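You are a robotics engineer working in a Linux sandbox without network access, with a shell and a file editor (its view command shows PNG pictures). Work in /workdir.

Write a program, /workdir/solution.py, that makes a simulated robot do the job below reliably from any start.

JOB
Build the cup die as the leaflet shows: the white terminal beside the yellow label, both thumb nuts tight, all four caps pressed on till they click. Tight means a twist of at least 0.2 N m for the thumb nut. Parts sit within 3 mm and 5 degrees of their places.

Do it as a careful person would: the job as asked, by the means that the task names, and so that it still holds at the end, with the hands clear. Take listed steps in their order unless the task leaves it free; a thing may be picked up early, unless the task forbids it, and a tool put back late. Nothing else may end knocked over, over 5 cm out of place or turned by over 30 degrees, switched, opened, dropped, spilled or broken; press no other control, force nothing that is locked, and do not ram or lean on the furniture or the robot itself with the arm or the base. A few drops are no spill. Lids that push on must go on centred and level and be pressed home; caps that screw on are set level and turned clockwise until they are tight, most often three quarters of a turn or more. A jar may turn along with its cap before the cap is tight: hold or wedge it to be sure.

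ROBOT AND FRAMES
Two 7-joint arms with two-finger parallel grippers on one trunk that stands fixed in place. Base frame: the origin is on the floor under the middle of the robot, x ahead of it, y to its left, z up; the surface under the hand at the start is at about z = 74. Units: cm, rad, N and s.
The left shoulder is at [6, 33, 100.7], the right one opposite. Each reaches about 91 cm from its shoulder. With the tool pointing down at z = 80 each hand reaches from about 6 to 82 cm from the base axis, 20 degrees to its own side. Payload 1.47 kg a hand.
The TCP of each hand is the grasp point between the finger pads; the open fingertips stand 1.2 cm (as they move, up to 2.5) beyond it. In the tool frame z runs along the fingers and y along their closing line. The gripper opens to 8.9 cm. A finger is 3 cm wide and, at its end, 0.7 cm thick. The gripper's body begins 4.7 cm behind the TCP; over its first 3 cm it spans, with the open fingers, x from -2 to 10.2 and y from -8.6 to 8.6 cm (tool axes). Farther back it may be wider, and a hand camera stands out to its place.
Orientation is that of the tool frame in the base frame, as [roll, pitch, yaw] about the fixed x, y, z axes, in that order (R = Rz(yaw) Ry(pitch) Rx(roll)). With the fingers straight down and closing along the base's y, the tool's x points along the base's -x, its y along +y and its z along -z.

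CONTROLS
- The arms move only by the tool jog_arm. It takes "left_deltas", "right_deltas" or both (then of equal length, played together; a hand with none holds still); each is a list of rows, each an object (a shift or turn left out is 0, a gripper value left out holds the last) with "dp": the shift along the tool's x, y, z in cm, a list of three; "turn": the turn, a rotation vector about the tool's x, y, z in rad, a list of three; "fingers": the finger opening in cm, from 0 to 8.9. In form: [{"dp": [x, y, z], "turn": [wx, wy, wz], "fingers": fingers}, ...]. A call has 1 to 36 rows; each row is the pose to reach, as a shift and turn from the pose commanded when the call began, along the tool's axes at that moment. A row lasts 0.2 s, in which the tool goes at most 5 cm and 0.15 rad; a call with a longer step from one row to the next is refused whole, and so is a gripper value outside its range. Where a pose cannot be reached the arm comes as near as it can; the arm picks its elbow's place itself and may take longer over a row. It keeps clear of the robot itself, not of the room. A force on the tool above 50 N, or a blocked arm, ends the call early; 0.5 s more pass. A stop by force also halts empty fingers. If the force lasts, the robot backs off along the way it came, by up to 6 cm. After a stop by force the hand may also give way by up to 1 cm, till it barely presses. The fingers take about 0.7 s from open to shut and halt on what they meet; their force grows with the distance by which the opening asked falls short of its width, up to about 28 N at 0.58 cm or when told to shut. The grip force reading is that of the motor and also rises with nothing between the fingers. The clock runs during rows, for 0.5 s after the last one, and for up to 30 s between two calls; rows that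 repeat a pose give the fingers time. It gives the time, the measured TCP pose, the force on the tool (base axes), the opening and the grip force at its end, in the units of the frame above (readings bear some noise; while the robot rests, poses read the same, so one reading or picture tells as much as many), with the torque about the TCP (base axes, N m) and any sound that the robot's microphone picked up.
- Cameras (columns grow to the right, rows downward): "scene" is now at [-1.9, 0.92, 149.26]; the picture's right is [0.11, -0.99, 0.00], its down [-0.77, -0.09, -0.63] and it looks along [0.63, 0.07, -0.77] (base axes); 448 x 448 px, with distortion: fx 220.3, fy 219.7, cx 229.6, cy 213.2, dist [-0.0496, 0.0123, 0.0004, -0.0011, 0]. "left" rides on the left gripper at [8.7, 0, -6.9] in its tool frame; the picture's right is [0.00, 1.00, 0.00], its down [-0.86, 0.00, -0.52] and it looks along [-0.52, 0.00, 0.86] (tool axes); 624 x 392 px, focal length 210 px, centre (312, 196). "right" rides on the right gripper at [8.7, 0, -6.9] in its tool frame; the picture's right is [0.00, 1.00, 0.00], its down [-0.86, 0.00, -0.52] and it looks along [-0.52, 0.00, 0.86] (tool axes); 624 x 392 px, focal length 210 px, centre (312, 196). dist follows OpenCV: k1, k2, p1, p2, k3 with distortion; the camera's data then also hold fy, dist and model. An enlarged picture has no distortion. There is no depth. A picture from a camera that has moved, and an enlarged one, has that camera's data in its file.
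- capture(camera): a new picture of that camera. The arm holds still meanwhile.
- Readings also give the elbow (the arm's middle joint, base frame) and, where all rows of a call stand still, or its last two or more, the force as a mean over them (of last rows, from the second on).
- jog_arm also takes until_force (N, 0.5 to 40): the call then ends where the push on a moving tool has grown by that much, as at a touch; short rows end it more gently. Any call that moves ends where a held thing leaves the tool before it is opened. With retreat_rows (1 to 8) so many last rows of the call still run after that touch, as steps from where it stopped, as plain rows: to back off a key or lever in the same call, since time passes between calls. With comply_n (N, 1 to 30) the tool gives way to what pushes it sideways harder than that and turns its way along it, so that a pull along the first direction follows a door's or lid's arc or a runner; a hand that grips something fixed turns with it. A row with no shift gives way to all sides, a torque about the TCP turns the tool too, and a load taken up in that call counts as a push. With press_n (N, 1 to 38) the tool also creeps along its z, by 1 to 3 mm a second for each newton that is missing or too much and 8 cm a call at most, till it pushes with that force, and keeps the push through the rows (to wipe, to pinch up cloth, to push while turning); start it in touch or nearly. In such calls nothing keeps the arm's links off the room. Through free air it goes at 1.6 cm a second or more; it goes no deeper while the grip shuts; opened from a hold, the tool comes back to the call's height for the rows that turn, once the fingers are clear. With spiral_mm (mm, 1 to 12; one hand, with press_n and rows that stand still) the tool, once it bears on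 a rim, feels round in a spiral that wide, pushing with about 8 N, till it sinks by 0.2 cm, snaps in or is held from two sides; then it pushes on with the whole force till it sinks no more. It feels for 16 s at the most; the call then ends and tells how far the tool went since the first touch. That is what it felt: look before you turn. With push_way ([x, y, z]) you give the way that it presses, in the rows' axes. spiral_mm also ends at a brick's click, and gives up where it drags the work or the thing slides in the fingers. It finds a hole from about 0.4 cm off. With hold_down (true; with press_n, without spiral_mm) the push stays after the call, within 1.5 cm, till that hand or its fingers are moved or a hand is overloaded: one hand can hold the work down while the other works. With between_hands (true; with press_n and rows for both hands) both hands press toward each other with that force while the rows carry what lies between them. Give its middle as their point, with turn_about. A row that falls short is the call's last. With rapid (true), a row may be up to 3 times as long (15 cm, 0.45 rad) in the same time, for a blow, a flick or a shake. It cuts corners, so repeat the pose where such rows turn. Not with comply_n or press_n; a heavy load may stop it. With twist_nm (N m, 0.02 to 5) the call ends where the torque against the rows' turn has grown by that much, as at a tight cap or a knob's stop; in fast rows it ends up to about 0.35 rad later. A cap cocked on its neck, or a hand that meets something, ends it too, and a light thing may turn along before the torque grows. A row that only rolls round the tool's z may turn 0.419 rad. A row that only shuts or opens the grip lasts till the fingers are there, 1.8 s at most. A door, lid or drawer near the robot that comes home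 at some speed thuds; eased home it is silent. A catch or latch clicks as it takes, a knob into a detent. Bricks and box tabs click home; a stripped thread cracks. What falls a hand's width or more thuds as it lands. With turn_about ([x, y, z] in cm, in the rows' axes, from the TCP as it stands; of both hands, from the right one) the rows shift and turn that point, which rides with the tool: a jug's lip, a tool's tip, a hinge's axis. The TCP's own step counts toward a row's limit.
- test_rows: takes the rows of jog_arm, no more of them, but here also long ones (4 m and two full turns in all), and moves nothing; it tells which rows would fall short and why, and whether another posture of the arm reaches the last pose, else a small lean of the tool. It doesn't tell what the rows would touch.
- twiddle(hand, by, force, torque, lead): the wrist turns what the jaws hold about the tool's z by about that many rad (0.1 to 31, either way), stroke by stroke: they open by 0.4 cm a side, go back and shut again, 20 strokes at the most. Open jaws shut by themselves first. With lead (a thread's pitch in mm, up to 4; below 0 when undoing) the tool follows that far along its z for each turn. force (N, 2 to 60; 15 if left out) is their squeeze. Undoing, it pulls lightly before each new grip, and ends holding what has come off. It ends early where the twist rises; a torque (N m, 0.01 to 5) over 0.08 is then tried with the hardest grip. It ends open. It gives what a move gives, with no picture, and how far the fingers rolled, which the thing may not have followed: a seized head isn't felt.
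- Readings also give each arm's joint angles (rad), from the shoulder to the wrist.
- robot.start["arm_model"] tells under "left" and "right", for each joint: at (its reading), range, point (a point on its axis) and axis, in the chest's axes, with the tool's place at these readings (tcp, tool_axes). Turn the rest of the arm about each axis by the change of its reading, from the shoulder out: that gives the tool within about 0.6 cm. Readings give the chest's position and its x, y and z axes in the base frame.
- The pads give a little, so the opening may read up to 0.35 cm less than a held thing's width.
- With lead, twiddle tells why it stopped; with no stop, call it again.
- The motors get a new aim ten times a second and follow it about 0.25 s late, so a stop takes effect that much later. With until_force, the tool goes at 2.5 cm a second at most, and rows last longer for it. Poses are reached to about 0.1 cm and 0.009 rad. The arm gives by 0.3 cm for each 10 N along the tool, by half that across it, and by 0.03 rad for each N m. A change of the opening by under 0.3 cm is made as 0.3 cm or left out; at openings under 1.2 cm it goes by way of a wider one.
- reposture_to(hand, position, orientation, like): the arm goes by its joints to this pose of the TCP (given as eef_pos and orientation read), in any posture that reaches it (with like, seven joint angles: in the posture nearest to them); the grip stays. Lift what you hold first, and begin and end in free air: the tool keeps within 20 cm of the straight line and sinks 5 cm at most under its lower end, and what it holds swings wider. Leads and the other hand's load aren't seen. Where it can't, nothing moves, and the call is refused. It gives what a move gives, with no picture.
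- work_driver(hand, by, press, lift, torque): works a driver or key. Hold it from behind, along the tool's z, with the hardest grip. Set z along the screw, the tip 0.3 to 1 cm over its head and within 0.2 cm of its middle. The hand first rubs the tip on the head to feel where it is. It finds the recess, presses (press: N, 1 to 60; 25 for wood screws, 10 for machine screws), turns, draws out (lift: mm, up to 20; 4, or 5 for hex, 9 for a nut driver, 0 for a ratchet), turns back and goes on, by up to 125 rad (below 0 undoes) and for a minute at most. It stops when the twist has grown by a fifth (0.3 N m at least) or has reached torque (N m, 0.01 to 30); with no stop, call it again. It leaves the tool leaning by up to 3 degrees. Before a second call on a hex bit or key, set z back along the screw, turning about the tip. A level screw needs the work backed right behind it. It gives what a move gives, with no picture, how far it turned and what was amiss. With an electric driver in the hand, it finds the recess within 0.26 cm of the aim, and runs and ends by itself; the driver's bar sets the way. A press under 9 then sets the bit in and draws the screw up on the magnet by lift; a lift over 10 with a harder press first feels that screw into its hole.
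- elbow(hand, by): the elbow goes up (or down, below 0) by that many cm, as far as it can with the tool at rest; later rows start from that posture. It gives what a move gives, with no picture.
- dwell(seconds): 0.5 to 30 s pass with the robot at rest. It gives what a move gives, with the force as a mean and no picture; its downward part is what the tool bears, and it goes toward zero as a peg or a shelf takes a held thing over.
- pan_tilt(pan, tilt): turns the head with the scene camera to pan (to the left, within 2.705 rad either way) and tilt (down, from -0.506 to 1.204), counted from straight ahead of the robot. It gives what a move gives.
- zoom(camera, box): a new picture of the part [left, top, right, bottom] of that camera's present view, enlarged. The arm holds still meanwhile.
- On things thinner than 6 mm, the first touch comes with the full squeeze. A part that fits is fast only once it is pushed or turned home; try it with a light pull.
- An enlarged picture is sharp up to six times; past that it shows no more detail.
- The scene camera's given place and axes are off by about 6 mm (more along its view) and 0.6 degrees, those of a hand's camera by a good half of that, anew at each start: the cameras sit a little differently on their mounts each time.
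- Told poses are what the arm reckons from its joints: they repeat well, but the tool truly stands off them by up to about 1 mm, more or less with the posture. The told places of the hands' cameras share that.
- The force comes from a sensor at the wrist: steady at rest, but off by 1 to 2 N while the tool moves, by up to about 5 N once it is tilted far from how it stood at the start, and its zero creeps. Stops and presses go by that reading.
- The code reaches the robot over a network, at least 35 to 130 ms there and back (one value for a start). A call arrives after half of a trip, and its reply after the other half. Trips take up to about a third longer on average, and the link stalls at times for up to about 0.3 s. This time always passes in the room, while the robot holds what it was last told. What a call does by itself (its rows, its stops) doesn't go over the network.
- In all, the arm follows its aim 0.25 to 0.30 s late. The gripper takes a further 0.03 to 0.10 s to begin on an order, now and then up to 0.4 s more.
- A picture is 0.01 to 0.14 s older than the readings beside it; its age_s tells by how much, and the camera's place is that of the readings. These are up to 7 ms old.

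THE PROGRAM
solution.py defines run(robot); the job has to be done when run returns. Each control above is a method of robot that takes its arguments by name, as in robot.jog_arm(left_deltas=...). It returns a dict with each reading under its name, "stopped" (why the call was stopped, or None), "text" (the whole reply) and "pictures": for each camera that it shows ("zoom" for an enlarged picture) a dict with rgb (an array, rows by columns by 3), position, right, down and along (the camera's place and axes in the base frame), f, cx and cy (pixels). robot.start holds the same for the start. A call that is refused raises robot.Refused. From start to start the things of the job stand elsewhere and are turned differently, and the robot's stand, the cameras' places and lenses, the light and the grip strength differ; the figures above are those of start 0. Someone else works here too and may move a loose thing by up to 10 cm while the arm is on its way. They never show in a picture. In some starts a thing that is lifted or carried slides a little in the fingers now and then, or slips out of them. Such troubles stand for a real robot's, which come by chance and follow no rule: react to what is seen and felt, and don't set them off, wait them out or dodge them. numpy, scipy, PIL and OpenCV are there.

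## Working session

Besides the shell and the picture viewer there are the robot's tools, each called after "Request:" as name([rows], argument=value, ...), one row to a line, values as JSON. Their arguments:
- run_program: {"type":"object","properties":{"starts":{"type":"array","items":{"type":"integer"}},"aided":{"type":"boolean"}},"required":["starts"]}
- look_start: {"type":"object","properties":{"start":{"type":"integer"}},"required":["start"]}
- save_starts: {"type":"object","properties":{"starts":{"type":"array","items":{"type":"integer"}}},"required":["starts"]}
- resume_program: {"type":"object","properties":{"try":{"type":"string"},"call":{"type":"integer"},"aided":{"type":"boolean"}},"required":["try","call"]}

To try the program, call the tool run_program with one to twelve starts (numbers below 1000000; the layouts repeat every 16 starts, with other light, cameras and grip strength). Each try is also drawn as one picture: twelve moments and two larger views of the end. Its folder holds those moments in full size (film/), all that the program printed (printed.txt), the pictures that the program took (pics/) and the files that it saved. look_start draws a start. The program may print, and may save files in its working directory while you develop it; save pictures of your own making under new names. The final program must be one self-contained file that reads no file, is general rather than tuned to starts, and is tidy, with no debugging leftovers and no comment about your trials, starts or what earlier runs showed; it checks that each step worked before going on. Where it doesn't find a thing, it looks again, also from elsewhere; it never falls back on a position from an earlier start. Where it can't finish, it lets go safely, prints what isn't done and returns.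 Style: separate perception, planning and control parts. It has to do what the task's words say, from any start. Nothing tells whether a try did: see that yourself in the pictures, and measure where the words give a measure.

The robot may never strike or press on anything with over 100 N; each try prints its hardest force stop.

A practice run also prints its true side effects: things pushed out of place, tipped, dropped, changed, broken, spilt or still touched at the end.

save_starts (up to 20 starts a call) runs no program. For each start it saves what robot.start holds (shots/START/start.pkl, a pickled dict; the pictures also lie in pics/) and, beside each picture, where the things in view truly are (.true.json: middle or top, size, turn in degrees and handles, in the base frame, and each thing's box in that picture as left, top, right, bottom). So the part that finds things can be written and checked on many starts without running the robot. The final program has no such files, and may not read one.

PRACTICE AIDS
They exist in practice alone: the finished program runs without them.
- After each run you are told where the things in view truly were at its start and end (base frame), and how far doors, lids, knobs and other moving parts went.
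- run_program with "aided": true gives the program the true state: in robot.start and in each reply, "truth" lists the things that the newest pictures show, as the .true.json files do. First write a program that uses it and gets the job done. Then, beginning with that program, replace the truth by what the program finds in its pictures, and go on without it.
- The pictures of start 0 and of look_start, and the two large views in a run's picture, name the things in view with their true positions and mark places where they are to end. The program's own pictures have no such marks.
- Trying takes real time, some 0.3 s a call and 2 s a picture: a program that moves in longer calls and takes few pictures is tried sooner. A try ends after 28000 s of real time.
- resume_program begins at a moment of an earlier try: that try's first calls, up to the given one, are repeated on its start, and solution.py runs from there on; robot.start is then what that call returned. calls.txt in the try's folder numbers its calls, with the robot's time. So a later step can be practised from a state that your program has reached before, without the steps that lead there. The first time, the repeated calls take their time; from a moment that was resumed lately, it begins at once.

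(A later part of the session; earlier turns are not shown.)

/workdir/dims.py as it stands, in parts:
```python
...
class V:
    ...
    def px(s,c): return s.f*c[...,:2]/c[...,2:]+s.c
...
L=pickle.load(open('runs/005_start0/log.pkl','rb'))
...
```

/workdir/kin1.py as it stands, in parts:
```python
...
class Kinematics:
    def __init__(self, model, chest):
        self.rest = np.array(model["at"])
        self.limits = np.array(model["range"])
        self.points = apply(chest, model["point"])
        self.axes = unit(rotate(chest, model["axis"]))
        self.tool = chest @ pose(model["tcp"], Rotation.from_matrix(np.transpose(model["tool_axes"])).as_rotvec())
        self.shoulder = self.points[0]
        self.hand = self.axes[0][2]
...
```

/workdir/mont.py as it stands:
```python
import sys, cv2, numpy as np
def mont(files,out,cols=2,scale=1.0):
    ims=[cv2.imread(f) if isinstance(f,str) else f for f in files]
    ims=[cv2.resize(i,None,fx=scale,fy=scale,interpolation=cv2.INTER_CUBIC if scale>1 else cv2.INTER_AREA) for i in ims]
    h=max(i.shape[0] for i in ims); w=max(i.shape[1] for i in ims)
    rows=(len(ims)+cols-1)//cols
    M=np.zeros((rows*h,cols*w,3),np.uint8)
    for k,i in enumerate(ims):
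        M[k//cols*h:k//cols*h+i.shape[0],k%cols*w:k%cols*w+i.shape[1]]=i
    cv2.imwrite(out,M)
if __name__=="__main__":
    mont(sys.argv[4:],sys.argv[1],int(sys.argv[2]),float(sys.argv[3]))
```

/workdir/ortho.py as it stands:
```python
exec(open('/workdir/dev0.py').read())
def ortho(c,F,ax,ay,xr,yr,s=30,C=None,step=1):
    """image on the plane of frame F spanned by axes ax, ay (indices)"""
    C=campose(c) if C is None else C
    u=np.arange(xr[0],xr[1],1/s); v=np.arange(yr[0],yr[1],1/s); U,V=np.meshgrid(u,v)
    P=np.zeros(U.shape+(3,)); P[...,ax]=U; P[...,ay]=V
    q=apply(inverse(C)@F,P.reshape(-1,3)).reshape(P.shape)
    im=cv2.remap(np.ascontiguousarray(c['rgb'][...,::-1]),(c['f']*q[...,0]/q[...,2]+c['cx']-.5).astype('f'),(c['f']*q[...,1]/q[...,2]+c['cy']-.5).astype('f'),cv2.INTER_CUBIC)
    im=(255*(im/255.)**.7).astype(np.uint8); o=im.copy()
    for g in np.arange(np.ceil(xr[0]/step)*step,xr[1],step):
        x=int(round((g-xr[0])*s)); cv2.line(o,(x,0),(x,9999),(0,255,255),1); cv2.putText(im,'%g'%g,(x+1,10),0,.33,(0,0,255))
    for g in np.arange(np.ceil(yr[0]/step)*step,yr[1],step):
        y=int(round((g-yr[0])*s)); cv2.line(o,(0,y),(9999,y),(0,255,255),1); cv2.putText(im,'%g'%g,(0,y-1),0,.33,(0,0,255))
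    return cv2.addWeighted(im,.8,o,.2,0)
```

View /workdir/v/a.png

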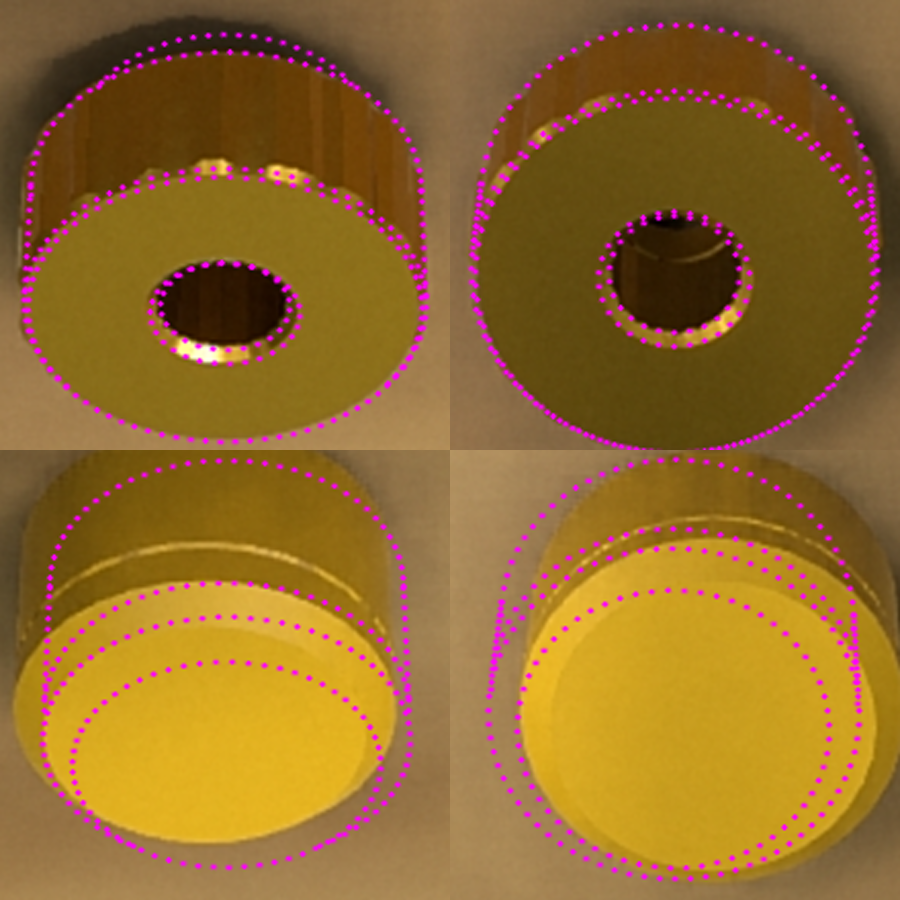

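```bash
cd /workdir && cat > src/a_geom.py <<'E'
"""Builds the cup die from its twenty loose parts, in the order of the leaflet.

Perception matches edge models of the parts to the hand cameras' pictures, planning picks
grasps and paths over a height map of what was seen, and control moves the hands by feel.
Lengths are in cm, angles in rad and forces in N. A pose is a 4 x 4 matrix.
"""

from dataclasses import dataclass, field, replace
from functools import cached_property, lru_cache

import cv2
import numpy as np
from scipy.spatial.transform import Rotation

# ======================================================================================
# Geometry
# ======================================================================================

X, Y, Z = np.eye(3)
DEG = np.pi / 180


def pose(position=(0, 0, 0), turn=(0, 0, 0)):
    """Pose(s) from position(s) and rotation vector(s)."""
    position, turn = np.broadcast_arrays(np.asarray(position, float), np.asarray(turn, float))
    out = np.zeros(position.shape[:-1] + (4, 4))
    matrices = Rotation.from_rotvec(turn.reshape(-1, 3).copy()).as_matrix()
    out[..., :3, :3] = matrices.reshape(position.shape + (3,))
    out[..., :3, 3] = position
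    out[..., 3, 3] = 1
    return out


def pose_from_axes(position, axes):
    return pose(position, Rotation.from_matrix(np.transpose(axes)).as_rotvec())


def spin(axis, angle):
    return pose(turn=np.multiply.outer(angle, axis))


def inverse(frame):
    return np.linalg.inv(frame)


def rotate(frame, vectors):
    return np.asarray(vectors) @ np.swapaxes(frame[..., :3, :3], -1, -2)


def apply(frame, points):
    """Points (M x 3) of one or many frames, in the frames' parent."""
    return rotate(frame, points) + frame[..., None, :3, 3]


def place(frame, point):
    """One point of one or many frames, in the frames' parent."""
    return apply(frame, [point])[..., 0, :]


def origin(frame):
    return frame[..., :3, 3]


def raised(frame, height):
    return pose(np.multiply.outer(height, Z)) @ frame


def turn_of(frame):
    matrices = frame[..., :3, :3]
    return Rotation.from_matrix(matrices.reshape(-1, 3, 3)).as_rotvec().reshape(matrices.shape[:-1])


def norm(vectors):
    return np.linalg.norm(vectors, axis=-1)


def unit(vectors):
    return vectors / np.maximum(norm(vectors), 1e-9)[..., None]


def wrap(angle):
    return (angle + np.pi) % (2 * np.pi) - np.pi


def grid(*axes):
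    return np.stack(np.meshgrid(*axes, indexing="ij"), -1).reshape(-1, len(axes))


def around(count):
    return np.arange(count) * 2 * np.pi / count


def angle_between(one, other):
    return np.arctan2(norm(np.cross(one, other)), np.sum(one * other, -1))


def swing(start, end):
    """Rotation vector of the shortest turn that takes one direction to another."""
    return unit(np.cross(start, end)) * angle_between(start, end)[..., None]


def tool_pose(position, heading, tilt=0.0):
    """A hand pointing down, its camera looking toward `heading`; tilt > 0 raises the camera."""
    return pose(position) @ spin(Z, heading) @ spin(Y, np.pi + np.asarray(tilt))


def lean_and_heading(tool):
    """Splits a tool's orientation into a lean (rotation vector) from straight down and a heading."""
    lean = swing(-Z, tool[..., :3, 2])
    upright = pose(turn=-lean) @ tool
    return lean, np.arctan2(-upright[..., 0, 1], upright[..., 1, 1])


E
cat > src/b_shape.py <<'E'
class Shape:
    """A rigid thing: edges that show in pictures, and solids that hide edges or stand in the way."""

    def __init__(self, pitch=0.2):
        self.pitch = pitch
        self.points = np.zeros((0, 3))
        self.tangents = np.zeros((0, 3))
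        self.depths = np.zeros(0)       # how far an edge lies down a bore
        self.boxes = []                 # (low corner, high corner)
        self.drums = []                 # (x, low z, its radius, high z, its radius)
        self.bores = []                 # (x, radius)

    def _add(self, points, tangents, depth=0.0):
        self.points = np.r_[self.points, points]
        self.tangents = np.r_[self.tangents, np.broadcast_to(tangents, points.shape)]
        self.depths = np.r_[self.depths, np.full(len(points), depth)]
        return self

    def _shares(self, length, least):
        count = max(least, int(length / self.pitch))
        return (np.arange(count) + 0.5) / count

    def line(self, start, end):
        way = np.subtract(end, start)
        return self._add(start + np.outer(self._shares(norm(way), 1), way), unit(way))

    def circle(self, radius, z, x=0.0, depth=0.0):
        angles = 2 * np.pi * self._shares(2 * np.pi * radius, 16)
        cos, sin, zero = np.cos(angles), np.sin(angles), 0 * angles
        return self._add(np.c_[x + radius * cos, radius * sin, z + zero], np.c_[-sin, cos, zero], depth)

    def rectangle(self, low, high, z):
        corners = [(low[0], low[1], z), (high[0], low[1], z), (high[0], high[1], z), (low[0], high[1], z)]
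        for i in range(4):
            self.line(corners[i - 1], corners[i])
        return self

    def box(self, one, other):
        low, high = np.minimum(one, other), np.maximum(one, other)
        self.boxes.append((low, high))
        for x, y in grid((low[0], high[0]), (low[1], high[1])):
            self.line((x, y, low[2]), (x, y, high[2]))
        return self.rectangle(low, high, low[2]).rectangle(low, high, high[2])

    def lathe(self, *profile, at=(0.0,)):
        """Turned bodies at these x, from (radius, z) pairs listed from the bottom up."""
        for x in at:
            for radius, z in profile:
                self.circle(radius, z, x)
            self.drums += [(x, z0, r0, z1, r1) for (r0, z0), (r1, z1) in zip(profile, profile[1:]) if z1 > z0]
        return self

    def bore(self, radius, top, chamfer=0.0, at=(0.0,), bottom=None):
        """Upright holes at these x that open at the height `top` (and `bottom`)."""
        for x in at:
            self.bores.append((x, radius + chamfer))
            self.circle(radius + chamfer, top, x)
            if chamfer:
                self.circle(radius, top - chamfer, x, chamfer)
            if bottom is not None:
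                self.circle(radius, bottom, x)
        return self

    @cached_property
    def low(self):
        return self.points.min(0)

    @cached_property
    def high(self):
        return self.points.max(0)

    @cached_property
    def centre(self):
        return (self.low + self.high) / 2

    @cached_property
    def radius(self):
        return norm(self.points - self.centre).max()

    @lru_cache(maxsize=256)
    def skin(self, pitch):
        """Points on all faces, at most `pitch` apart."""
        def span(start, end):
            return np.linspace(start, end, int(abs(end - start) / pitch) + 2)

        faces = []
        for low, high in self.boxes:
            faces += [grid(*[(low[i], high[i]) if i == axis else span(low[i], high[i]) for i in range(3)])
                      for axis in range(3)]
        for x, z0, r0, z1, r1 in self.drums:
            rims = [(np.interp(z, (z0, z1), (r0, r1)), z) for z in span(z0, z1)]
            rims += [(r, z0) for r in span(0, r0)] + [(r, z1) for r in span(0, r1)]
            for r, z in rims:
                angles = around(int(2 * np.pi * r / pitch) + 1)
                faces.append(np.c_[x + r * np.cos(angles), r * np.sin(angles), z + 0 * angles])
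        return np.concatenate(faces)

    @cached_property
    def paint(self):
        """A few dozen points that show the body's colour from any side."""
        points = self.skin(self.radius / 15)
        for x, radius in self.bores:
            points = points[norm(points[:, :2] - (x, 0)) > radius + 0.1]
        points = points[np.random.default_rng(0).permutation(len(points))[:40]]
        return self.centre + 0.9 * (points - self.centre)

    def outline(self, eyes, stride=1):
        """Edge points, their tangents and whether they show, for N eye places in the shape's frame."""
        points = [np.broadcast_to(self.points[::stride], (len(eyes),) + self.points[::stride].shape)]
        tangents = [np.broadcast_to(self.tangents[::stride], points[0].shape)]
        valid = [np.ones(points[0].shape[:2], bool)]
        for x, z0, r0, z1, r1 in self.drums:
            shares = self._shares((z1 - z0) / stride, int(z1 - z0 > 0.3))[None, :, None]
            offset = eyes[:, :2] - (x, 0)
            cosine = (r0 + (r1 - r0) * (eyes[:, 2] - z0) / (z1 - z0)) / np.maximum(norm(offset), 1e-6)
            for side in (-1, 1):
                angle = np.arctan2(offset[:, 1], offset[:, 0]) + side * np.arccos(np.clip(cosine, -1, 1))
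                outward = np.c_[np.cos(angle), np.sin(angle), 0 * angle][:, None]
                way = (r1 - r0) * outward + (z1 - z0) * Z
                points.append((x, 0, z0) + r0 * outward + shares * way)
                tangents.append(np.broadcast_to(unit(way), points[-1].shape))
                valid.append(np.broadcast_to(np.abs(cosine[:, None]) < 1, points[-1].shape[:2]))
        points, tangents, valid = (np.concatenate(item, 1) for item in (points, tangents, valid))
        mouths = points.copy()
        mouths[:, :len(self.depths[::stride]), 2] += self.depths[::stride]
        return points, tangents, valid & ~self.hides(mouths, eyes[:, None])

    def hides(self, points, eye, margin=-0.008):
        """Whether a solid, grown by `margin`, lies between each point and the eye."""
        ray = eye - points
        (px, py, pz), (rx, ry, rz) = np.moveaxis(points, -1, 0), np.moveaxis(np.where(ray == 0, 1e-9, ray), -1, 0)

        def through(start, way, low, high, enter=0.0, leave=1.0):
            one, other = (low - margin - start) / way, (high + margin - start) / way
            return np.maximum(enter, np.minimum(one, other)), np.minimum(leave, np.maximum(one, other))

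        hidden = np.zeros(px.shape, bool)
        for low, high in self.boxes:
            span = through(px, rx, low[0], high[0], *through(py, ry, low[1], high[1]))
            hidden |= np.less(*through(pz, rz, low[2], high[2], *span))
        for x, z0, r0, z1, r1 in self.drums:
            enter, leave = through(pz, rz, z0, z1)
            slope = (r1 - r0) / (z1 - z0)
            radius, growth = r0 + margin + slope * (pz - z0), slope * rz
            a = rx ** 2 + ry ** 2 - growth ** 2
            b = (px - x) * rx + py * ry - radius * growth
            c = (px - x) ** 2 + py ** 2 - radius ** 2
            closest = np.clip(-b / np.maximum(a, 1e-6), enter, leave)
            inside = [(a * t + 2 * b) * t + c < 0 for t in (enter, leave, closest)]
            hidden |= (enter < leave) & (inside[0] | inside[1] | inside[2])
        return hidden


E
cat > src/e_kin.py <<'E'
class Arm:
    """Kinematics of one arm, solved with the elbow straight up."""

    FREE = [0, 1, 3, 4, 5, 6]

    def __init__(self, model, chest):
        self.rest = np.array(model["at"])
        self.limits = np.array(model["range"])
        self.points = apply(chest, model["point"])
        self.axes = unit(rotate(chest, model["axis"]))
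        self.tool = chest @ pose_from_axes(model["tcp"], model["tool_axes"])
        self.shoulder = self.points[1]
        self.sense = np.sign(self.axes[0][2])

    def forward(self, joints):
        """Tool pose, joint places and joint axes for each row of joint angles."""
        frame = np.broadcast_to(np.eye(4), (len(joints), 4, 4))
        points, axes = [], []
        for point, axis, angle in zip(self.points, self.axes, (joints - self.rest).T):
            points.append(place(frame, point))
            axes.append(frame[:, :3, :3] @ axis)
            frame = frame @ (pose(point) @ spin(axis, angle) @ pose(-point))
        return frame @ self.tool, np.stack(points, 1), np.stack(axes, 1)

    def solve(self, tools):
        """Joint angles, whether they reach each tool pose within the limits, and the joints' places."""
        tools = tools.reshape(-1, 4, 4)
        wrist = origin(tools) - 22 * tools[:, :3, 2] - self.shoulder
        azimuth = np.arctan2(wrist[:, 1], wrist[:, 0])
        joints = np.tile([0, 0.3, 0, 1.7, 0, 1.1, 0.0], (len(tools), 1))
        joints[:, 0] = self.sense * azimuth
        joints[:, 6] = self.sense * wrap(azimuth + np.pi - lean_and_heading(tools)[1])
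        for _ in range(16):
            now, points, axes = self.forward(joints)
            error = np.c_[(origin(tools) - origin(now)) / 30, turn_of(tools @ inverse(now))]
            effect = np.concatenate([np.cross(axes, origin(now)[:, None] - points) / 30, axes], -1)[:, self.FREE]
            step = np.linalg.solve(effect @ np.swapaxes(effect, 1, 2) + 1e-3 * np.eye(6), effect @ error[..., None])
            joints[:, self.FREE] += step[..., 0] / np.maximum(1, np.abs(step).max(1) / 0.4)
            joints[:, 3] = np.maximum(joints[:, 3], 0.55)
        joints[:, 6] = wrap(joints[:, 6])
        return joints, norm(error) < 2e-3, points


E
python3 - <<'E'
import pickle,numpy as np
s=pickle.load(open('/workdir/shots/0/start.pkl','rb'))
for h in ('left','right'):
    for k,v in s['arm_model'][h].items(): print(h,k,v)
import dims
print(dims.L[0][2]['text'][:1500])
E
cat runs/005_start0/calls.txt | head -8
```

```text
left at [1.07442, -0.49794, -0.41225, 2.12581, -0.19426, 1.48039, -2.41449]
left range [[-3.05433, 3.05433], [-2.02458, 2.05949], [-3.05433, 3.05433], [-0.05236, 3.15905], [-3.05433, 3.05433], [-1.65806, 3.10669], [-3.05433, 3.05433]]
left point [[6.0, 33.0, 0.0], [6.0, 33.0, 0.0], [-0.67, 45.31, 25.74], [3.2, 42.59, 28.04], [30.22, 20.62, 32.5], [30.22, 20.62, 32.5], [35.91, 15.59, 22.79]]
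left axis [[0.0, 0.0, -1.0], [0.8793, 0.4762, 0.0], [0.2275, -0.42, -0.8785], [0.638, 0.7459, -0.1914], [-0.7451, 0.6607, 0.091], [0.6635, 0.7482, 0.0009], [-0.0001, -0.0011, 1.0]]
left slides [False, False, False, False, False, False, False]
left tcp [35.91, 15.6, 7.81]
left tool_axes [[-1.0, -0.0016, -0.0001], [-0.0016, 1.0, 0.0011], [0.0001, 0.0011, -1.0]]
right at [1.33605, -0.65206, -0.75974, 2.13209, -0.43179, 1.52088, -2.42828]
right range [[-3.05433, 3.05433], [-2.02458, 2.05949], [-3.05433, 3.05433], [-0.05236, 3.15905], [-3.05433, 3.05433], [-1.65806, 3.10669], [-3.05433, 3.05433]]
right point [[6.0, -33.0, 0.0], [6.0, -33.0, 0.0], [1.87, -50.29, 23.29], [6.09, -48.19, 25.6], [34.35, -28.04, 30.9], [34.35, -28.04, 30.9], [40.1, -23.08, 21.19]]
right axis [[0.0, 0.0, 1.0], [-0.9726, 0.2325, 0.0], [-0.1411, -0.5902, 0.7948], [-0.5779, 0.7009, 0.4179], [0.7556, 0.6531, -0.0505], [-0.6539, 0.7566, 0.0], [-0.0004, -0.0003, -1.0]]
right slides [False, False, False, False, False, False, False]
right tcp [40.09, -23.08, 6.21]
right tool_axes [[-1.0, 0.0006, 0.0004], [0.0006, 1.0, -0.0003], [-0.0004, -0.0003, -1.0]]
time: 0.0
left_eef_pos: [35.91, 15.62, 108.52]
left_orientation: [3.14, 0.0, -3.14]
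left_force: [0.0, 0.0, 0.0]
left_moment: [0.0, 0.0, 0.0]
left_gripper_width: 8.9
left_finger_force: 0.0
left_joint angles: [1.075, -0.497, -0.412, 2.126, -0.194, 1.48, -2.414]
left_elbow: [3.21, 42.61, 128.69]
right_eef_pos: [40.09, -23.07, 106.92]
right_orientation: [3.142, 0.0, 3.142]
right_force: [0.0, 0.0, 0.0]
right_moment: [0.0, 0.0, 0.0]
right_gripper_width: 8.9
right_finger_force: 0.2
right_joint angles: [1.337, -0.653, -0.759, 2.133, -0.431, 1.52, -2.428]
right_elbow: [6.08, -48.21, 126.29]
chest position: [0.01, -0.01, 100.69]
chest axes: [[1.0, 0.0004, 0.0], [-0.0004, 1.0, 0.0], [0.0, 0.0, 1.0]]
head pan, tilt: [0.11, 0.883]
1 6.6 s reposture_to
2 8.2 s reposture_to
3 9.5 s jog_arm
4 9.6 s zoom
5 9.8 s zoom
6 9.9 s zoom
7 12.2 s jog_arm
8 12.3 s zoom
```

```bash
cd /workdir && cat > src/c_parts.py <<'E'
# ======================================================================================
# The things of the job. Each stands on its own z = 0 (the die base: its top face), and its
# x runs along the die, so that the yellow label and the white terminal lie toward -y.
# ======================================================================================

STUDS, NESTS, BUSHES = (-7.9, 7.9), (-2.9, 2.9), (-12.4, 12.4)


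@dataclass(eq=False)
class Kind:
    name: str
    shape: Shape
    colour: str
    width: float = 0.0              # between the fingers
    levels: tuple = ()              # heights on the part at which the fingertips may end
    round: bool = False
    reversible: bool = False        # a plate may lie end for end, a round part upside down
    mark: tuple = None              # (colour, points) of a patch that tells its ends apart


@dataclass(eq=False)
class Thing:
    kind: Kind
    pose: np.ndarray
    loose: bool = False

    @property
    def centre(self):
        return place(self.pose, self.kind.shape.centre)


def plate(length, width, thickness):
    return Shape(0.3).box((-length / 2, -width / 2, 0), (length / 2, width / 2, thickness))


def turned(*profile):
    return Shape(0.15).lathe(*profile)


def patch(low, high, z):
    return grid(np.linspace(low[0], high[0], 6), np.linspace(low[1], high[1], 2), [z])


TRAY = Kind("tray", plate(80, 32, 1.2), "wood")
LEAFLET = Kind("leaflet", plate(42, 29.7, 0.1), "white")
HOLDER = Kind("pillar holder", turned((1.7, 0), (1.7, 3)).bore(0.97, 3), "wood", round=True)
BASE = Kind("die base",
            Shape(0.25).box((-14.93, -4.39, -1.6), (14.93, 4.39, 0)).rectangle((-8.5, -4.27), (0.5, -2.96), 0)
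            .lathe((0.4, 0), (0.4, 5.65), (0.3, 5.75), at=STUDS)
            .lathe((1.6, 0), (1.6, 3), at=BUSHES).bore(0.83, 3, 0.15, at=BUSHES),
            "steel", mark=("yellow", patch((-8, -4), (0, -3.2), 0)))
INSULATOR = Kind("insulating plate", plate(18.8, 5.18, 0.8).bore(0.46, 0.8, at=STUDS),
                 "brown", 5.18, (0.2,), reversible=True)
HEATER = Kind("heater plate",
              plate(18.8, 5.18, 1.2).bore(0.46, 1.2, at=STUDS).bore(0.95, 1.2, at=NESTS)
              .box((4.2, -3.8, 0.2), (6.6, -2.6, 1.06)),
              "black", 5.18, (0.25,), mark=("white", patch((4.5, -3.5), (6.3, -2.9), 1.06)))
CAVITY = Kind("cavity block", plate(18.8, 5.18, 2.2).bore(0.46, 2.2, at=STUDS).bore(2.12, 2.2, at=NESTS),
              "steel", 5.18, (0.5, 1.0), reversible=True)
PUNCH_PLATE = Kind("punch plate", plate(29, 4.2, 1.2).bore(0.84, 1.2, at=BUSHES).bore(0.48, 1.2, at=NESTS),
                   "teal", 4.2, (0.25,), reversible=True)
PLUG = Kind("ejector plug", turned((0.8, 0), (0.9, 0.1), (0.9, 1.85), (0.75, 2)), "brass", 1.8, (1.3,), round=True)
NUT = Kind("thumb nut", turned((1, 0), (1, 0.5), (1.31, 0.5), (1.29, 1.6)).bore(0.42, 1.6, 0.07),
           "brass", 2.65, (0.55,), round=True)
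PUNCH = Kind("cup punch",
             turned((1.27, 0), (2, 1.35), (1.65, 1.35), (1.65, 4.65), (1.5, 4.8), (0.4, 4.8), (0.4, 6.8), (0.22, 7.1)),
             "steel", 3.3, (2.6, 3.2), round=True)
RING = Kind("draw ring", turned((2.5, 0), (2.5, 0.95), (2.45, 1)).bore(1.72, 1, 0.06, bottom=0),
            "brass", 5.0, (0.25,), round=True, reversible=True)
PILLAR = Kind("guide pillar", turned((0.7, 0), (0.8, 0.1), (0.8, 10.7), (0.5, 11)), "steel", 1.6, (7.5,), round=True)
SPRING = Kind("rubber spring", turned((1.6, 0), (1.6, 4.6)).bore(0.87, 4.6, bottom=0),
              "red", 3.2, (2.0, 3.0, 1.0), round=True, reversible=True)
PILLAR_CAP = Kind("pillar cap", turned((1.3, 0), (1.3, 1.15), (1.3, 1.5), (1.1, 1.7)), "yellow", 2.6, (0.4,), round=True)
PUNCH_CAP = Kind("punch cap", turned((0.9, 0), (0.9, 1.03), (0.9, 1.5), (0.7, 1.7)), "black", 1.8, (0.4,), round=True)

CAMERA_MOUNT = pose_from_axes((8.7, 0, -6.95), [(0, 1, 0), (-0.856, 0, -0.517), (-0.517, 0, 0.856)])


def fingertip(width):
    """How far the fingertips stand beyond the TCP at this opening."""
    return np.sqrt(5.5 ** 2 - (width / 2 - 0.9) ** 2) - 3


@lru_cache(maxsize=128)
def gripper(width, whole=False):
    """What the hand's camera sees of the gripper, or the whole hand up to the wrist; in the tool's frame."""
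    shape, half, tip = Shape(9), width / 2, fingertip(width)
    for side in (-1, 1):
        shape.box((-1.5, side * half, tip - 1.1), (1.5, side * (half + 0.7), tip))
        shape.box((-1.5, side * half, tip - 4.1), (1.5, side * (half + 1.35), tip - 1.1))
        shape.box((-1.5, side * half, -7), (1.5, side * (half + 1.8), tip - 3.9))
        shape.box((-1.5, side * half, -8), (1.5, side * (5.5 + 0.75 * half), -4.2))
    shape.box((-2.2, -5.2, -8), (2.9, 5.2, -4.7))
    if whole:
        shape.box((-6, -5.2, -12), (3.8, 5.2, -8)).box((3.8, -2.2, -12), (10.7, 2.2, -6.2))
        shape.lathe((5.5, -30), (5, -12))
    return Kind("gripper", shape, "black")


E
cat > coll.py <<'E'
import pickle, json, sys, time
for f in ('a_geom','b_shape','c_parts','e_kin'): exec(open(f'/workdir/src/{f}.py').read())
np.set_printoptions(precision=3,suppress=True,linewidth=170)
AIM=np.array([0,-np.sin(9*DEG),np.cos(9*DEG)])
def vantage(P,d,psi,tilt):
    T=tool_pose([0,0,0],psi,tilt); C=T@CAMERA_MOUNT; T[:3,3]=np.array(P)-d*(C[:3,:3]@AIM)-origin(C); return T
def told(r,h): return pose(r[h+'_eef_pos'],Rotation.from_euler('xyz',r[h+'_orientation']).as_rotvec())
class C:
    def __init__(s,robot):
        s.r=robot; s.last=robot.start; ch=pose_from_axes(robot.start['chest position'],robot.start['chest axes'])
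        s.k={h:Arm(robot.start['arm_model'][h],ch) for h in('left','right')}; s.Z=[]
    def home(s,h,T):
        q,ok,_=s.k[h].solve(T)
        s.last=s.r.reposture_to(hand=h,position=origin(T).tolist(),orientation=Rotation.from_matrix(T[:3,:3]).as_euler('xyz').tolist(),like=q[0].tolist())
    def move(s,h,T):
        T0=told(s.last,h); q,ok,_=s.k[h].solve(T); q0=np.array(s.last[h+'_joint angles'])
        if not ok[0]: print('unreachable',h,origin(T)); return False
        (l0,p0),(l1,p1)=lean_and_heading(T0),lean_and_heading(T); d=wrap(p1-p0); want=-s.k[h].sense*(q[0,6]-q0[6]); d+=2*np.pi*np.round((want-d)/2/np.pi)
        n=int(max(norm(origin(T)-origin(T0))/4.5,(abs(d)+norm(l1-l0))/.14))+1; t=np.r_[np.arange(1,n+1)/n,1]
        P=pose(origin(T0)+np.outer(t,origin(T)-origin(T0)),l0+np.outer(t,l1-l0))@tool_pose([0,0,0],p0+t*d); ref=T0
        for i in range(0,len(P),20):
            S=inverse(ref)@P[i:i+20]; s.last=s.r.jog_arm(**{h+'_deltas':[{'dp':a.tolist(),'turn':b.tolist()} for a,b in zip(origin(S),turn_of(S))]}); ref=P[i:i+20][-1]
        T1=told(s.last,h); print(h,origin(T),origin(T1)-origin(T),s.last['stopped'],q[0],np.array(s.last[h+'_joint angles'])-q[0]); return True
    def zoom(s,h,P,span,tag):
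        T=told(s.last,h); c=place(inverse(T@CAMERA_MOUNT),P); u=312+210*c[0]/c[2]; v=196+210*c[1]/c[2]
        w=min(312,max(52,105*span/c[2])); hh=w*392/624; u=np.clip(u,w,624-w); v=np.clip(v,hh,392-hh)
        r=s.r.zoom(camera=h,box=[float(u-w),float(v-hh),float(u+w),float(v+hh)]); z=r['pictures']['zoom']
        z.update(tool=T,hand=h,width=s.last[h+'_gripper_width'],at=np.array(P),tag=tag,truth=r.get('truth')); s.Z.append(z); return z
def run(robot):
    b=C(robot)
    try: go(b,robot)
    finally: pickle.dump(dict(Z=b.Z,start=robot.start),open('data.pkl','wb'))
def go(b,robot):
    tr=robot.start['truth']; tr=tr['things'] if isinstance(tr,dict) else tr
    pil=sorted([t['centre'] for t in tr if t['name']=='guide pillar'],key=lambda c:c[1])
    D=np.array([pil[-1][0]-20,pil[-1][1]+22.5,77.5]); print('die',D,len(pil))
    park={h:tool_pose([28,g*52,104],g*60*DEG) for h,g in(('left',1),('right',-1))}
    b.home('right',park['right'])
    for h,g in(('left',1),('right',-1)):
        az=np.arctan2(D[1]-33*g,D[0]-6)
        for i,(a,t,d) in enumerate(((-120,35,30),(-60,-5,32),(0,35,24),(60,-5,30),(120,25,32))):
            T=vantage(D,d,az+a*g*DEG,t*DEG)
            if i==0: b.home(h,raised(T,3))
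            if b.move(h,T): b.zoom(h,D,38,'cal')
        for x,y in ((40,13),(59,13),(77,13),(77,39),(59,39),(40,39)):
            P=[x,D[1]+g*y,75]; T=vantage(P,38,0,{40:18,59:12,77:0}[x]*DEG)
            if b.move(h,T): b.zoom(h,P,42,'tile')
        b.home(h,park[h])
E
cat > solution.py <<'E'
exec(open('/workdir/coll.py').read())
E
```

```text
(no output)
```

Request:
run_program(starts=[16,19], aided=true)

```text
start 16: the program ran to its end; ended at 87 s after 43 calls; force stops 0; side effects: none; picture: runs/008_start16/film.png
truly, at the start (base frame, cm): insulating plate middle [40.0, 31.1, 75.1], turned -17.0 degrees; heater plate middle [59.4, 36.0, 75.8], turned -90.0 degrees; cavity block middle [68.7, 46.0, 76.3], turned 79.0 degrees; punch plate middle [74.5, 8.0, 75.8], turned -90.0 degrees; ejector plug middle [43.1, -7.2, 75.0], turned 165.0 degrees; cup punch middle [64.8, 22.4, 78.7], turned 134.0 degrees; draw ring middle [65.5, 3.5, 75.7], turned -90.0 degrees; guide pillar middle [73.5, -14.5, 80.7], turned -90.0 degrees; rubber spring middle [66.0, -13.5, 77.5], turned -90.0 degrees; ejector plug middle [49.5, -17.0, 76.2], turned -90.0 degrees; cup punch middle [65.5, 11.5, 78.7], turned -90.0 degrees; draw ring middle [65.5, -4.7, 75.7], turned -90.0 degrees; guide pillar middle [73.5, -21.5, 80.7], turned -90.0 degrees; rubber spring middle [75.9, -26.3, 77.5], turned -176.0 degrees; thumb nut middle [49.5, -22.5, 76.0], turned 90.0 degrees; punch cap middle [60.0, -9.6, 76.0], turned 60.0 degrees
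truly, at the end (base frame, cm): insulating plate middle [40.0, 31.1, 75.1], turned -17.0 degrees; heater plate middle [59.4, 36.0, 75.8], turned -90.0 degrees; cavity block middle [68.7, 46.0, 76.3], turned 79.0 degrees; punch plate middle [74.5, 8.0, 75.8], turned -90.0 degrees; ejector plug middle [43.1, -7.2, 75.0], turned 165.0 degrees; cup punch middle [64.8, 22.4, 78.7], turned 134.0 degrees; draw ring middle [65.5, 3.5, 75.7], turned -90.0 degrees; guide pillar middle [73.5, -14.5, 80.7], turned -90.0 degrees; rubber spring middle [66.0, -13.5, 77.5], turned -90.0 degrees; ejector plug middle [49.5, -17.0, 76.2], turned -90.0 degrees; cup punch middle [65.5, 11.5, 78.7], turned -90.0 degrees; draw ring middle [65.5, -4.7, 75.7], turned -90.0 degrees; guide pillar middle [73.5, -21.5, 80.7], turned -90.0 degrees; rubber spring middle [75.9, -26.3, 77.5], turned -176.0 degrees; thumb nut middle [49.5, -22.5, 76.0], turned 90.0 degrees; punch cap middle [60.0, -9.6, 76.0], turned 60.0 degrees
119  0.     1.869 -0.089  1.12  -1.951] [-0.2    0.005  0.213 -0.003 -0.03   0.004  0.022]
left [53.244 14.544 99.484] [-0.044  0.026 -0.054] None [ 0.207  0.023  0.     2.002  0.49   1.059 -1.556] [-0.032 -0.     0.031  0.003  0.002 -0.001 -0.003]
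left [ 43.389  21.    103.603] [-0.039 -0.05   0.037] None [ 0.26  -0.034  0.     1.851  0.079  1.629 -2.89 ] [-0.052  0.001  0.054 -0.003  0.001  0.003  0.003]
left [ 59.381  21.    103.801] [ 0.009 -0.03   0.069] None [ 0.202  0.451  0.     1.207  0.042  1.688 -2.94 ] [ 0.016 -0.002 -0.021  0.003  0.003 -0.002 -0.008]
unreachable left [ 71.385  21.    103.25 ]
unreachable left [ 71.385  47.    103.25 ]
left [ 59.381  47.    103.801] [-0.031  0.06  -0.191] None [-0.234  0.472  0.     1.177 -0.049  1.697  2.906] [ 0.632  0.228 -1.091 -0.022  0.552  0.094 -0.321]
left [ 43.389  47.    103.603] [-0.079  0.03  -0.093] None [-0.3   -0.016  0.     1.83  -0.092  1.628  2.849] [ 1.572  0.294 -1.73   0.011  0.221 -0.005 -0.222]
right [44.224 11.23  96.063] [ 0.076 -0.03  -0.033] None [ 1.056  0.31   0.     1.77  -0.703  1.06   1.746] [-0.018  0.002  0.017 -0.004 -0.004  0.005 -0.001]
right [54.497  2.774 99.814] [-0.027 -0.044  0.016] None [0.606 0.417 0.    1.411 0.083 1.279 1.966] [ 0.05  -0.003 -0.065  0.004  0.025 -0.003 -0.016]
unreachable right [59.924 13.545 90.214]
right [49.337  9.45  98.034] [0.043 0.05  0.046] None [ 0.804  0.436  0.     1.434 -0.084  1.237 -1.976] [-0.408  0.058  0.548 -0.015 -0.265  0.042  0.152]
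right [54.727  1.567 99.484] [-0.037 -0.037 -0.044] None [ 0.474  0.314  0.     1.633  0.47   1.111 -1.478] [-0.422  0.03   0.499  0.018 -0.182 -0.053  0.111]
right [ 43.389  -5.    103.603] [-0.039 -0.03   0.047] None [ 0.555  0.186  0.     1.592  0.164  1.633 -2.598] [-0.569  0.037  0.649  0.003 -0.112 -0.012  0.095]
right [ 59.381  -5.    103.801] [ 0.019  0.08  -0.101] None [ 0.443  0.767  0.     0.701  0.093  1.862 -2.68 ] [-0.202  0.053  0.536 -0.022 -0.358  0.023  0.132]
unreachable right [ 71.385  -5.    103.25 ]
right [ 71.385 -31.    103.25 ] [-0.005  0.     0.04 ] None [ 0.03   0.763  0.     0.75   0.     1.628 -3.111] [-0.185  0.042  0.464 -0.024 -0.333  0.035  0.114]
right [ 59.381 -31.    103.801] [-0.031 -0.01  -0.021] None [ 0.034  0.398  0.     1.285  0.007  1.668 -3.107] [-0.38   0.042  0.527 -0.    -0.19   0.013  0.128]
right [ 43.389 -31.    103.603] [ 0.021  0.13  -0.053] None [ 0.044 -0.086  0.     1.905  0.014  1.636 -3.098] [-1.699  0.458  1.902 -0.004 -0.271  0.038  0.29 ]

start 19: the program ran to its end; ended at 105 s after 47 calls; force stops 0; side effects: none; picture: runs/008_start19/film.png
truly, at the start (base frame, cm): insulating plate middle [46.1, 24.2, 75.6], turned 67.0 degrees; heater plate middle [62.6, 35.5, 75.8], turned -97.0 degrees; cavity block middle [72.9, 23.4, 76.3], turned 81.0 degrees; punch plate middle [74.5, -2.0, 75.8], turned -90.0 degrees; ejector plug middle [49.5, -21.5, 76.2], turned -90.0 degrees; cup punch middle [65.5, 9.0, 78.7], turned -90.0 degrees; draw ring middle [65.5, -6.5, 75.7], turned -90.0 degrees; guide pillar middle [73.5, -24.5, 80.7], turned -90.0 degrees; rubber spring middle [66.0, -23.5, 77.5], turned -90.0 degrees; ejector plug middle [49.5, -27.0, 76.2], turned -90.0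 degrees; cup punch middle [41.5, 2.0, 77.5], turned 175.0 degrees; draw ring middle [35.6, -6.6, 74.5], turned -164.0 degrees; guide pillar middle [73.5, -31.5, 80.7], turned -90.0 degrees; rubber spring middle [81.6, -35.5, 75.5], turned 94.0 degrees; thumb nut middle [49.5, -32.5, 76.0], turned 90.0 degrees; punch cap middle [55.1, -20.1, 76.0], turned 63.0 degrees
truly, at the end (base frame, cm): insulating plate middle [46.1, 24.2, 75.6], turned 67.0 degrees; heater plate middle [62.6, 35.5, 75.8], turned -97.0 degrees; cavity block middle [72.9, 23.4, 76.3], turned 81.0 degrees; punch plate middle [74.5, -2.0, 75.8], turned -90.0 degrees; ejector plug middle [49.5, -21.5, 76.2], turned -90.0 degrees; cup punch middle [65.5, 9.0, 78.7], turned -90.0 degrees; draw ring middle [65.5, -6.5, 75.7], turned -90.0 degrees; guide pillar middle [73.5, -24.5, 80.7], turned -90.0 degrees; rubber spring middle [66.0, -23.5, 77.5], turned -90.0 degrees; ejector plug middle [49.5, -27.0, 76.2], turned -90.0 degrees; cup punch middle [41.5, 2.0, 77.5], turned 175.0 degrees; draw ring middle [35.6, -6.6, 74.5], turned -164.0 degrees; guide pillar middle [73.5, -31.5, 80.7], turned -90.0 degrees; rubber spring middle [81.6, -35.5, 75.5], turned 94.0 degrees; thumb nut middle [49.5, -32.5, 76.0], turned 90.0 degrees; punch cap middle [55.1, -20.1, 76.0], turned 63.0 degrees
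 [ 0.042 -0.019  0.076] None [ 0.384  0.191  0.     1.797  0.48   1.08  -1.513] [-0.237  0.006  0.26   0.002 -0.059 -0.019  0.038]
left [ 43.389  11.    103.603] [-0.039 -0.03  -0.013] None [ 0.454  0.084  0.     1.717  0.136  1.625 -2.7  ] [-0.33   0.002  0.346  0.006 -0.023 -0.009  0.017]
left [ 59.381  11.    103.801] [-0.001  0.08  -0.131] None [ 0.358  0.592  0.     0.991  0.074  1.755 -2.777] [-0.175  0.024  0.307 -0.008 -0.158  0.008  0.087]
unreachable left [ 71.385  11.    103.25 ]
left [ 71.385  37.    103.25 ] [ 0.125 -0.06   0.12 ] None [-0.061  0.773  0.     0.734  0.     1.635  3.08 ] [ 0.246  0.086 -0.672 -0.05   0.497  0.068 -0.165]
left [ 59.381  37.    103.801] [-0.011  0.    -0.081] None [-0.068  0.403  0.     1.279 -0.014  1.669  3.074] [ 0.59   0.117 -0.855  0.002  0.339  0.033 -0.222]
left [ 43.389  37.    103.603] [ 0.021 -0.01   0.107] None [-0.088 -0.081  0.     1.901 -0.027  1.635  3.056] [ 1.409  0.891 -1.902 -0.047  0.58   0.213 -0.63 ]
right [44.738  2.439 96.063] [ 0.072 -0.089 -0.083] None [ 0.962  0.131  0.     2.002 -0.718  1.041  1.816] [ 0.     0.005  0.    -0.002 -0.003  0.004  0.001]
right [53.79  -7.312 99.814] [-0.06   0.082  0.056] None [0.461 0.198 0.    1.716 0.086 1.194 1.947] [ 0.166  0.003 -0.185 -0.002  0.047  0.005 -0.036]
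unreachable right [60.606  2.638 90.214]
right [49.568 -0.008 98.034] [ 0.062 -0.062 -0.064] None [ 0.679  0.22   0.     1.739 -0.087  1.148 -1.959] [-0.162  0.007  0.18  -0.004 -0.047  0.007  0.032]
right [53.858 -8.54  99.484] [0.022 0.03  0.056] None [ 0.316  0.118  0.     1.889  0.485  1.068 -1.532] [-0.037  0.001  0.04  -0.001 -0.007 -0.003  0.005]
right [ 43.389 -15.    103.603] [-0.049  0.03  -0.043] None [ 0.379  0.029  0.     1.781  0.115  1.625 -2.773] [-0.101  0.001  0.105  0.001  0.     0.    -0.002]
right [ 59.381 -15.    103.801] [ 0.059 -0.08  -0.081] None [ 0.297  0.522  0.     1.1    0.062  1.719 -2.841] [-0.054  0.002  0.084  0.001 -0.039 -0.003  0.021]
unreachable right [ 71.385 -15.    103.25 ]
right [ 71.385 -41.    103.25 ] [-0.005  0.01   0.08 ] None [-0.122  0.813  0.     0.664  0.     1.664  3.02 ] [ 0.263  0.103 -0.82  -0.041  0.632  0.087 -0.182]
right [ 59.381 -41.    103.801] [-0.051 -0.01   0.039] None [-0.136  0.421  0.     1.253 -0.028  1.676  3.006] [ 0.677  0.202 -1.058 -0.012  0.47   0.073 -0.299]
right [ 43.389 -41.    103.603] [ 0.041 -0.09  -0.023] None [-0.175 -0.064  0.     1.882 -0.054  1.633  2.971] [ 1.11  -0.065 -1.051 -0.004 -0.087  0.011  0.085]
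```

```bash
cd /workdir && python3 - <<'E'
import re
s=open('coll.py').read()
s=s.replace("print(h,origin(T),origin(T1)-origin(T),s.last['stopped'],q[0],np.array(s.last[h+'_joint angles'])-q[0]); return True","print(h,origin(T),origin(T1)-origin(T),s.last['stopped'],q[0],np.array(s.last[h+'_joint angles'])-q[0],file=open('log.txt','a')); return True")
s=s.replace("az=np.arctan2(D[1]-33*g,D[0]-6)","az=np.arctan2(D[1]-33*g,D[0]-6)+np.pi")
s=s.replace("((-120,35,30),(-60,-5,32),(0,35,24),(60,-5,30),(120,25,32))","((-125,-5,31),(-65,30,28),(0,10,32),(65,35,25),(125,-5,31))")
s=s.replace("T=vantage(P,38,0,{40:18,59:12,77:0}[x]*DEG)","T=vantage(P,38,np.pi,{40:15,59:20,77:38}[x]*DEG)")
s=s.replace("park={h:tool_pose([28,g*52,104],g*60*DEG)","park={h:tool_pose([30,g*52,104],g*-140*DEG)")
open('coll.py','w').write(s)
E
```

```text
(no output)
```

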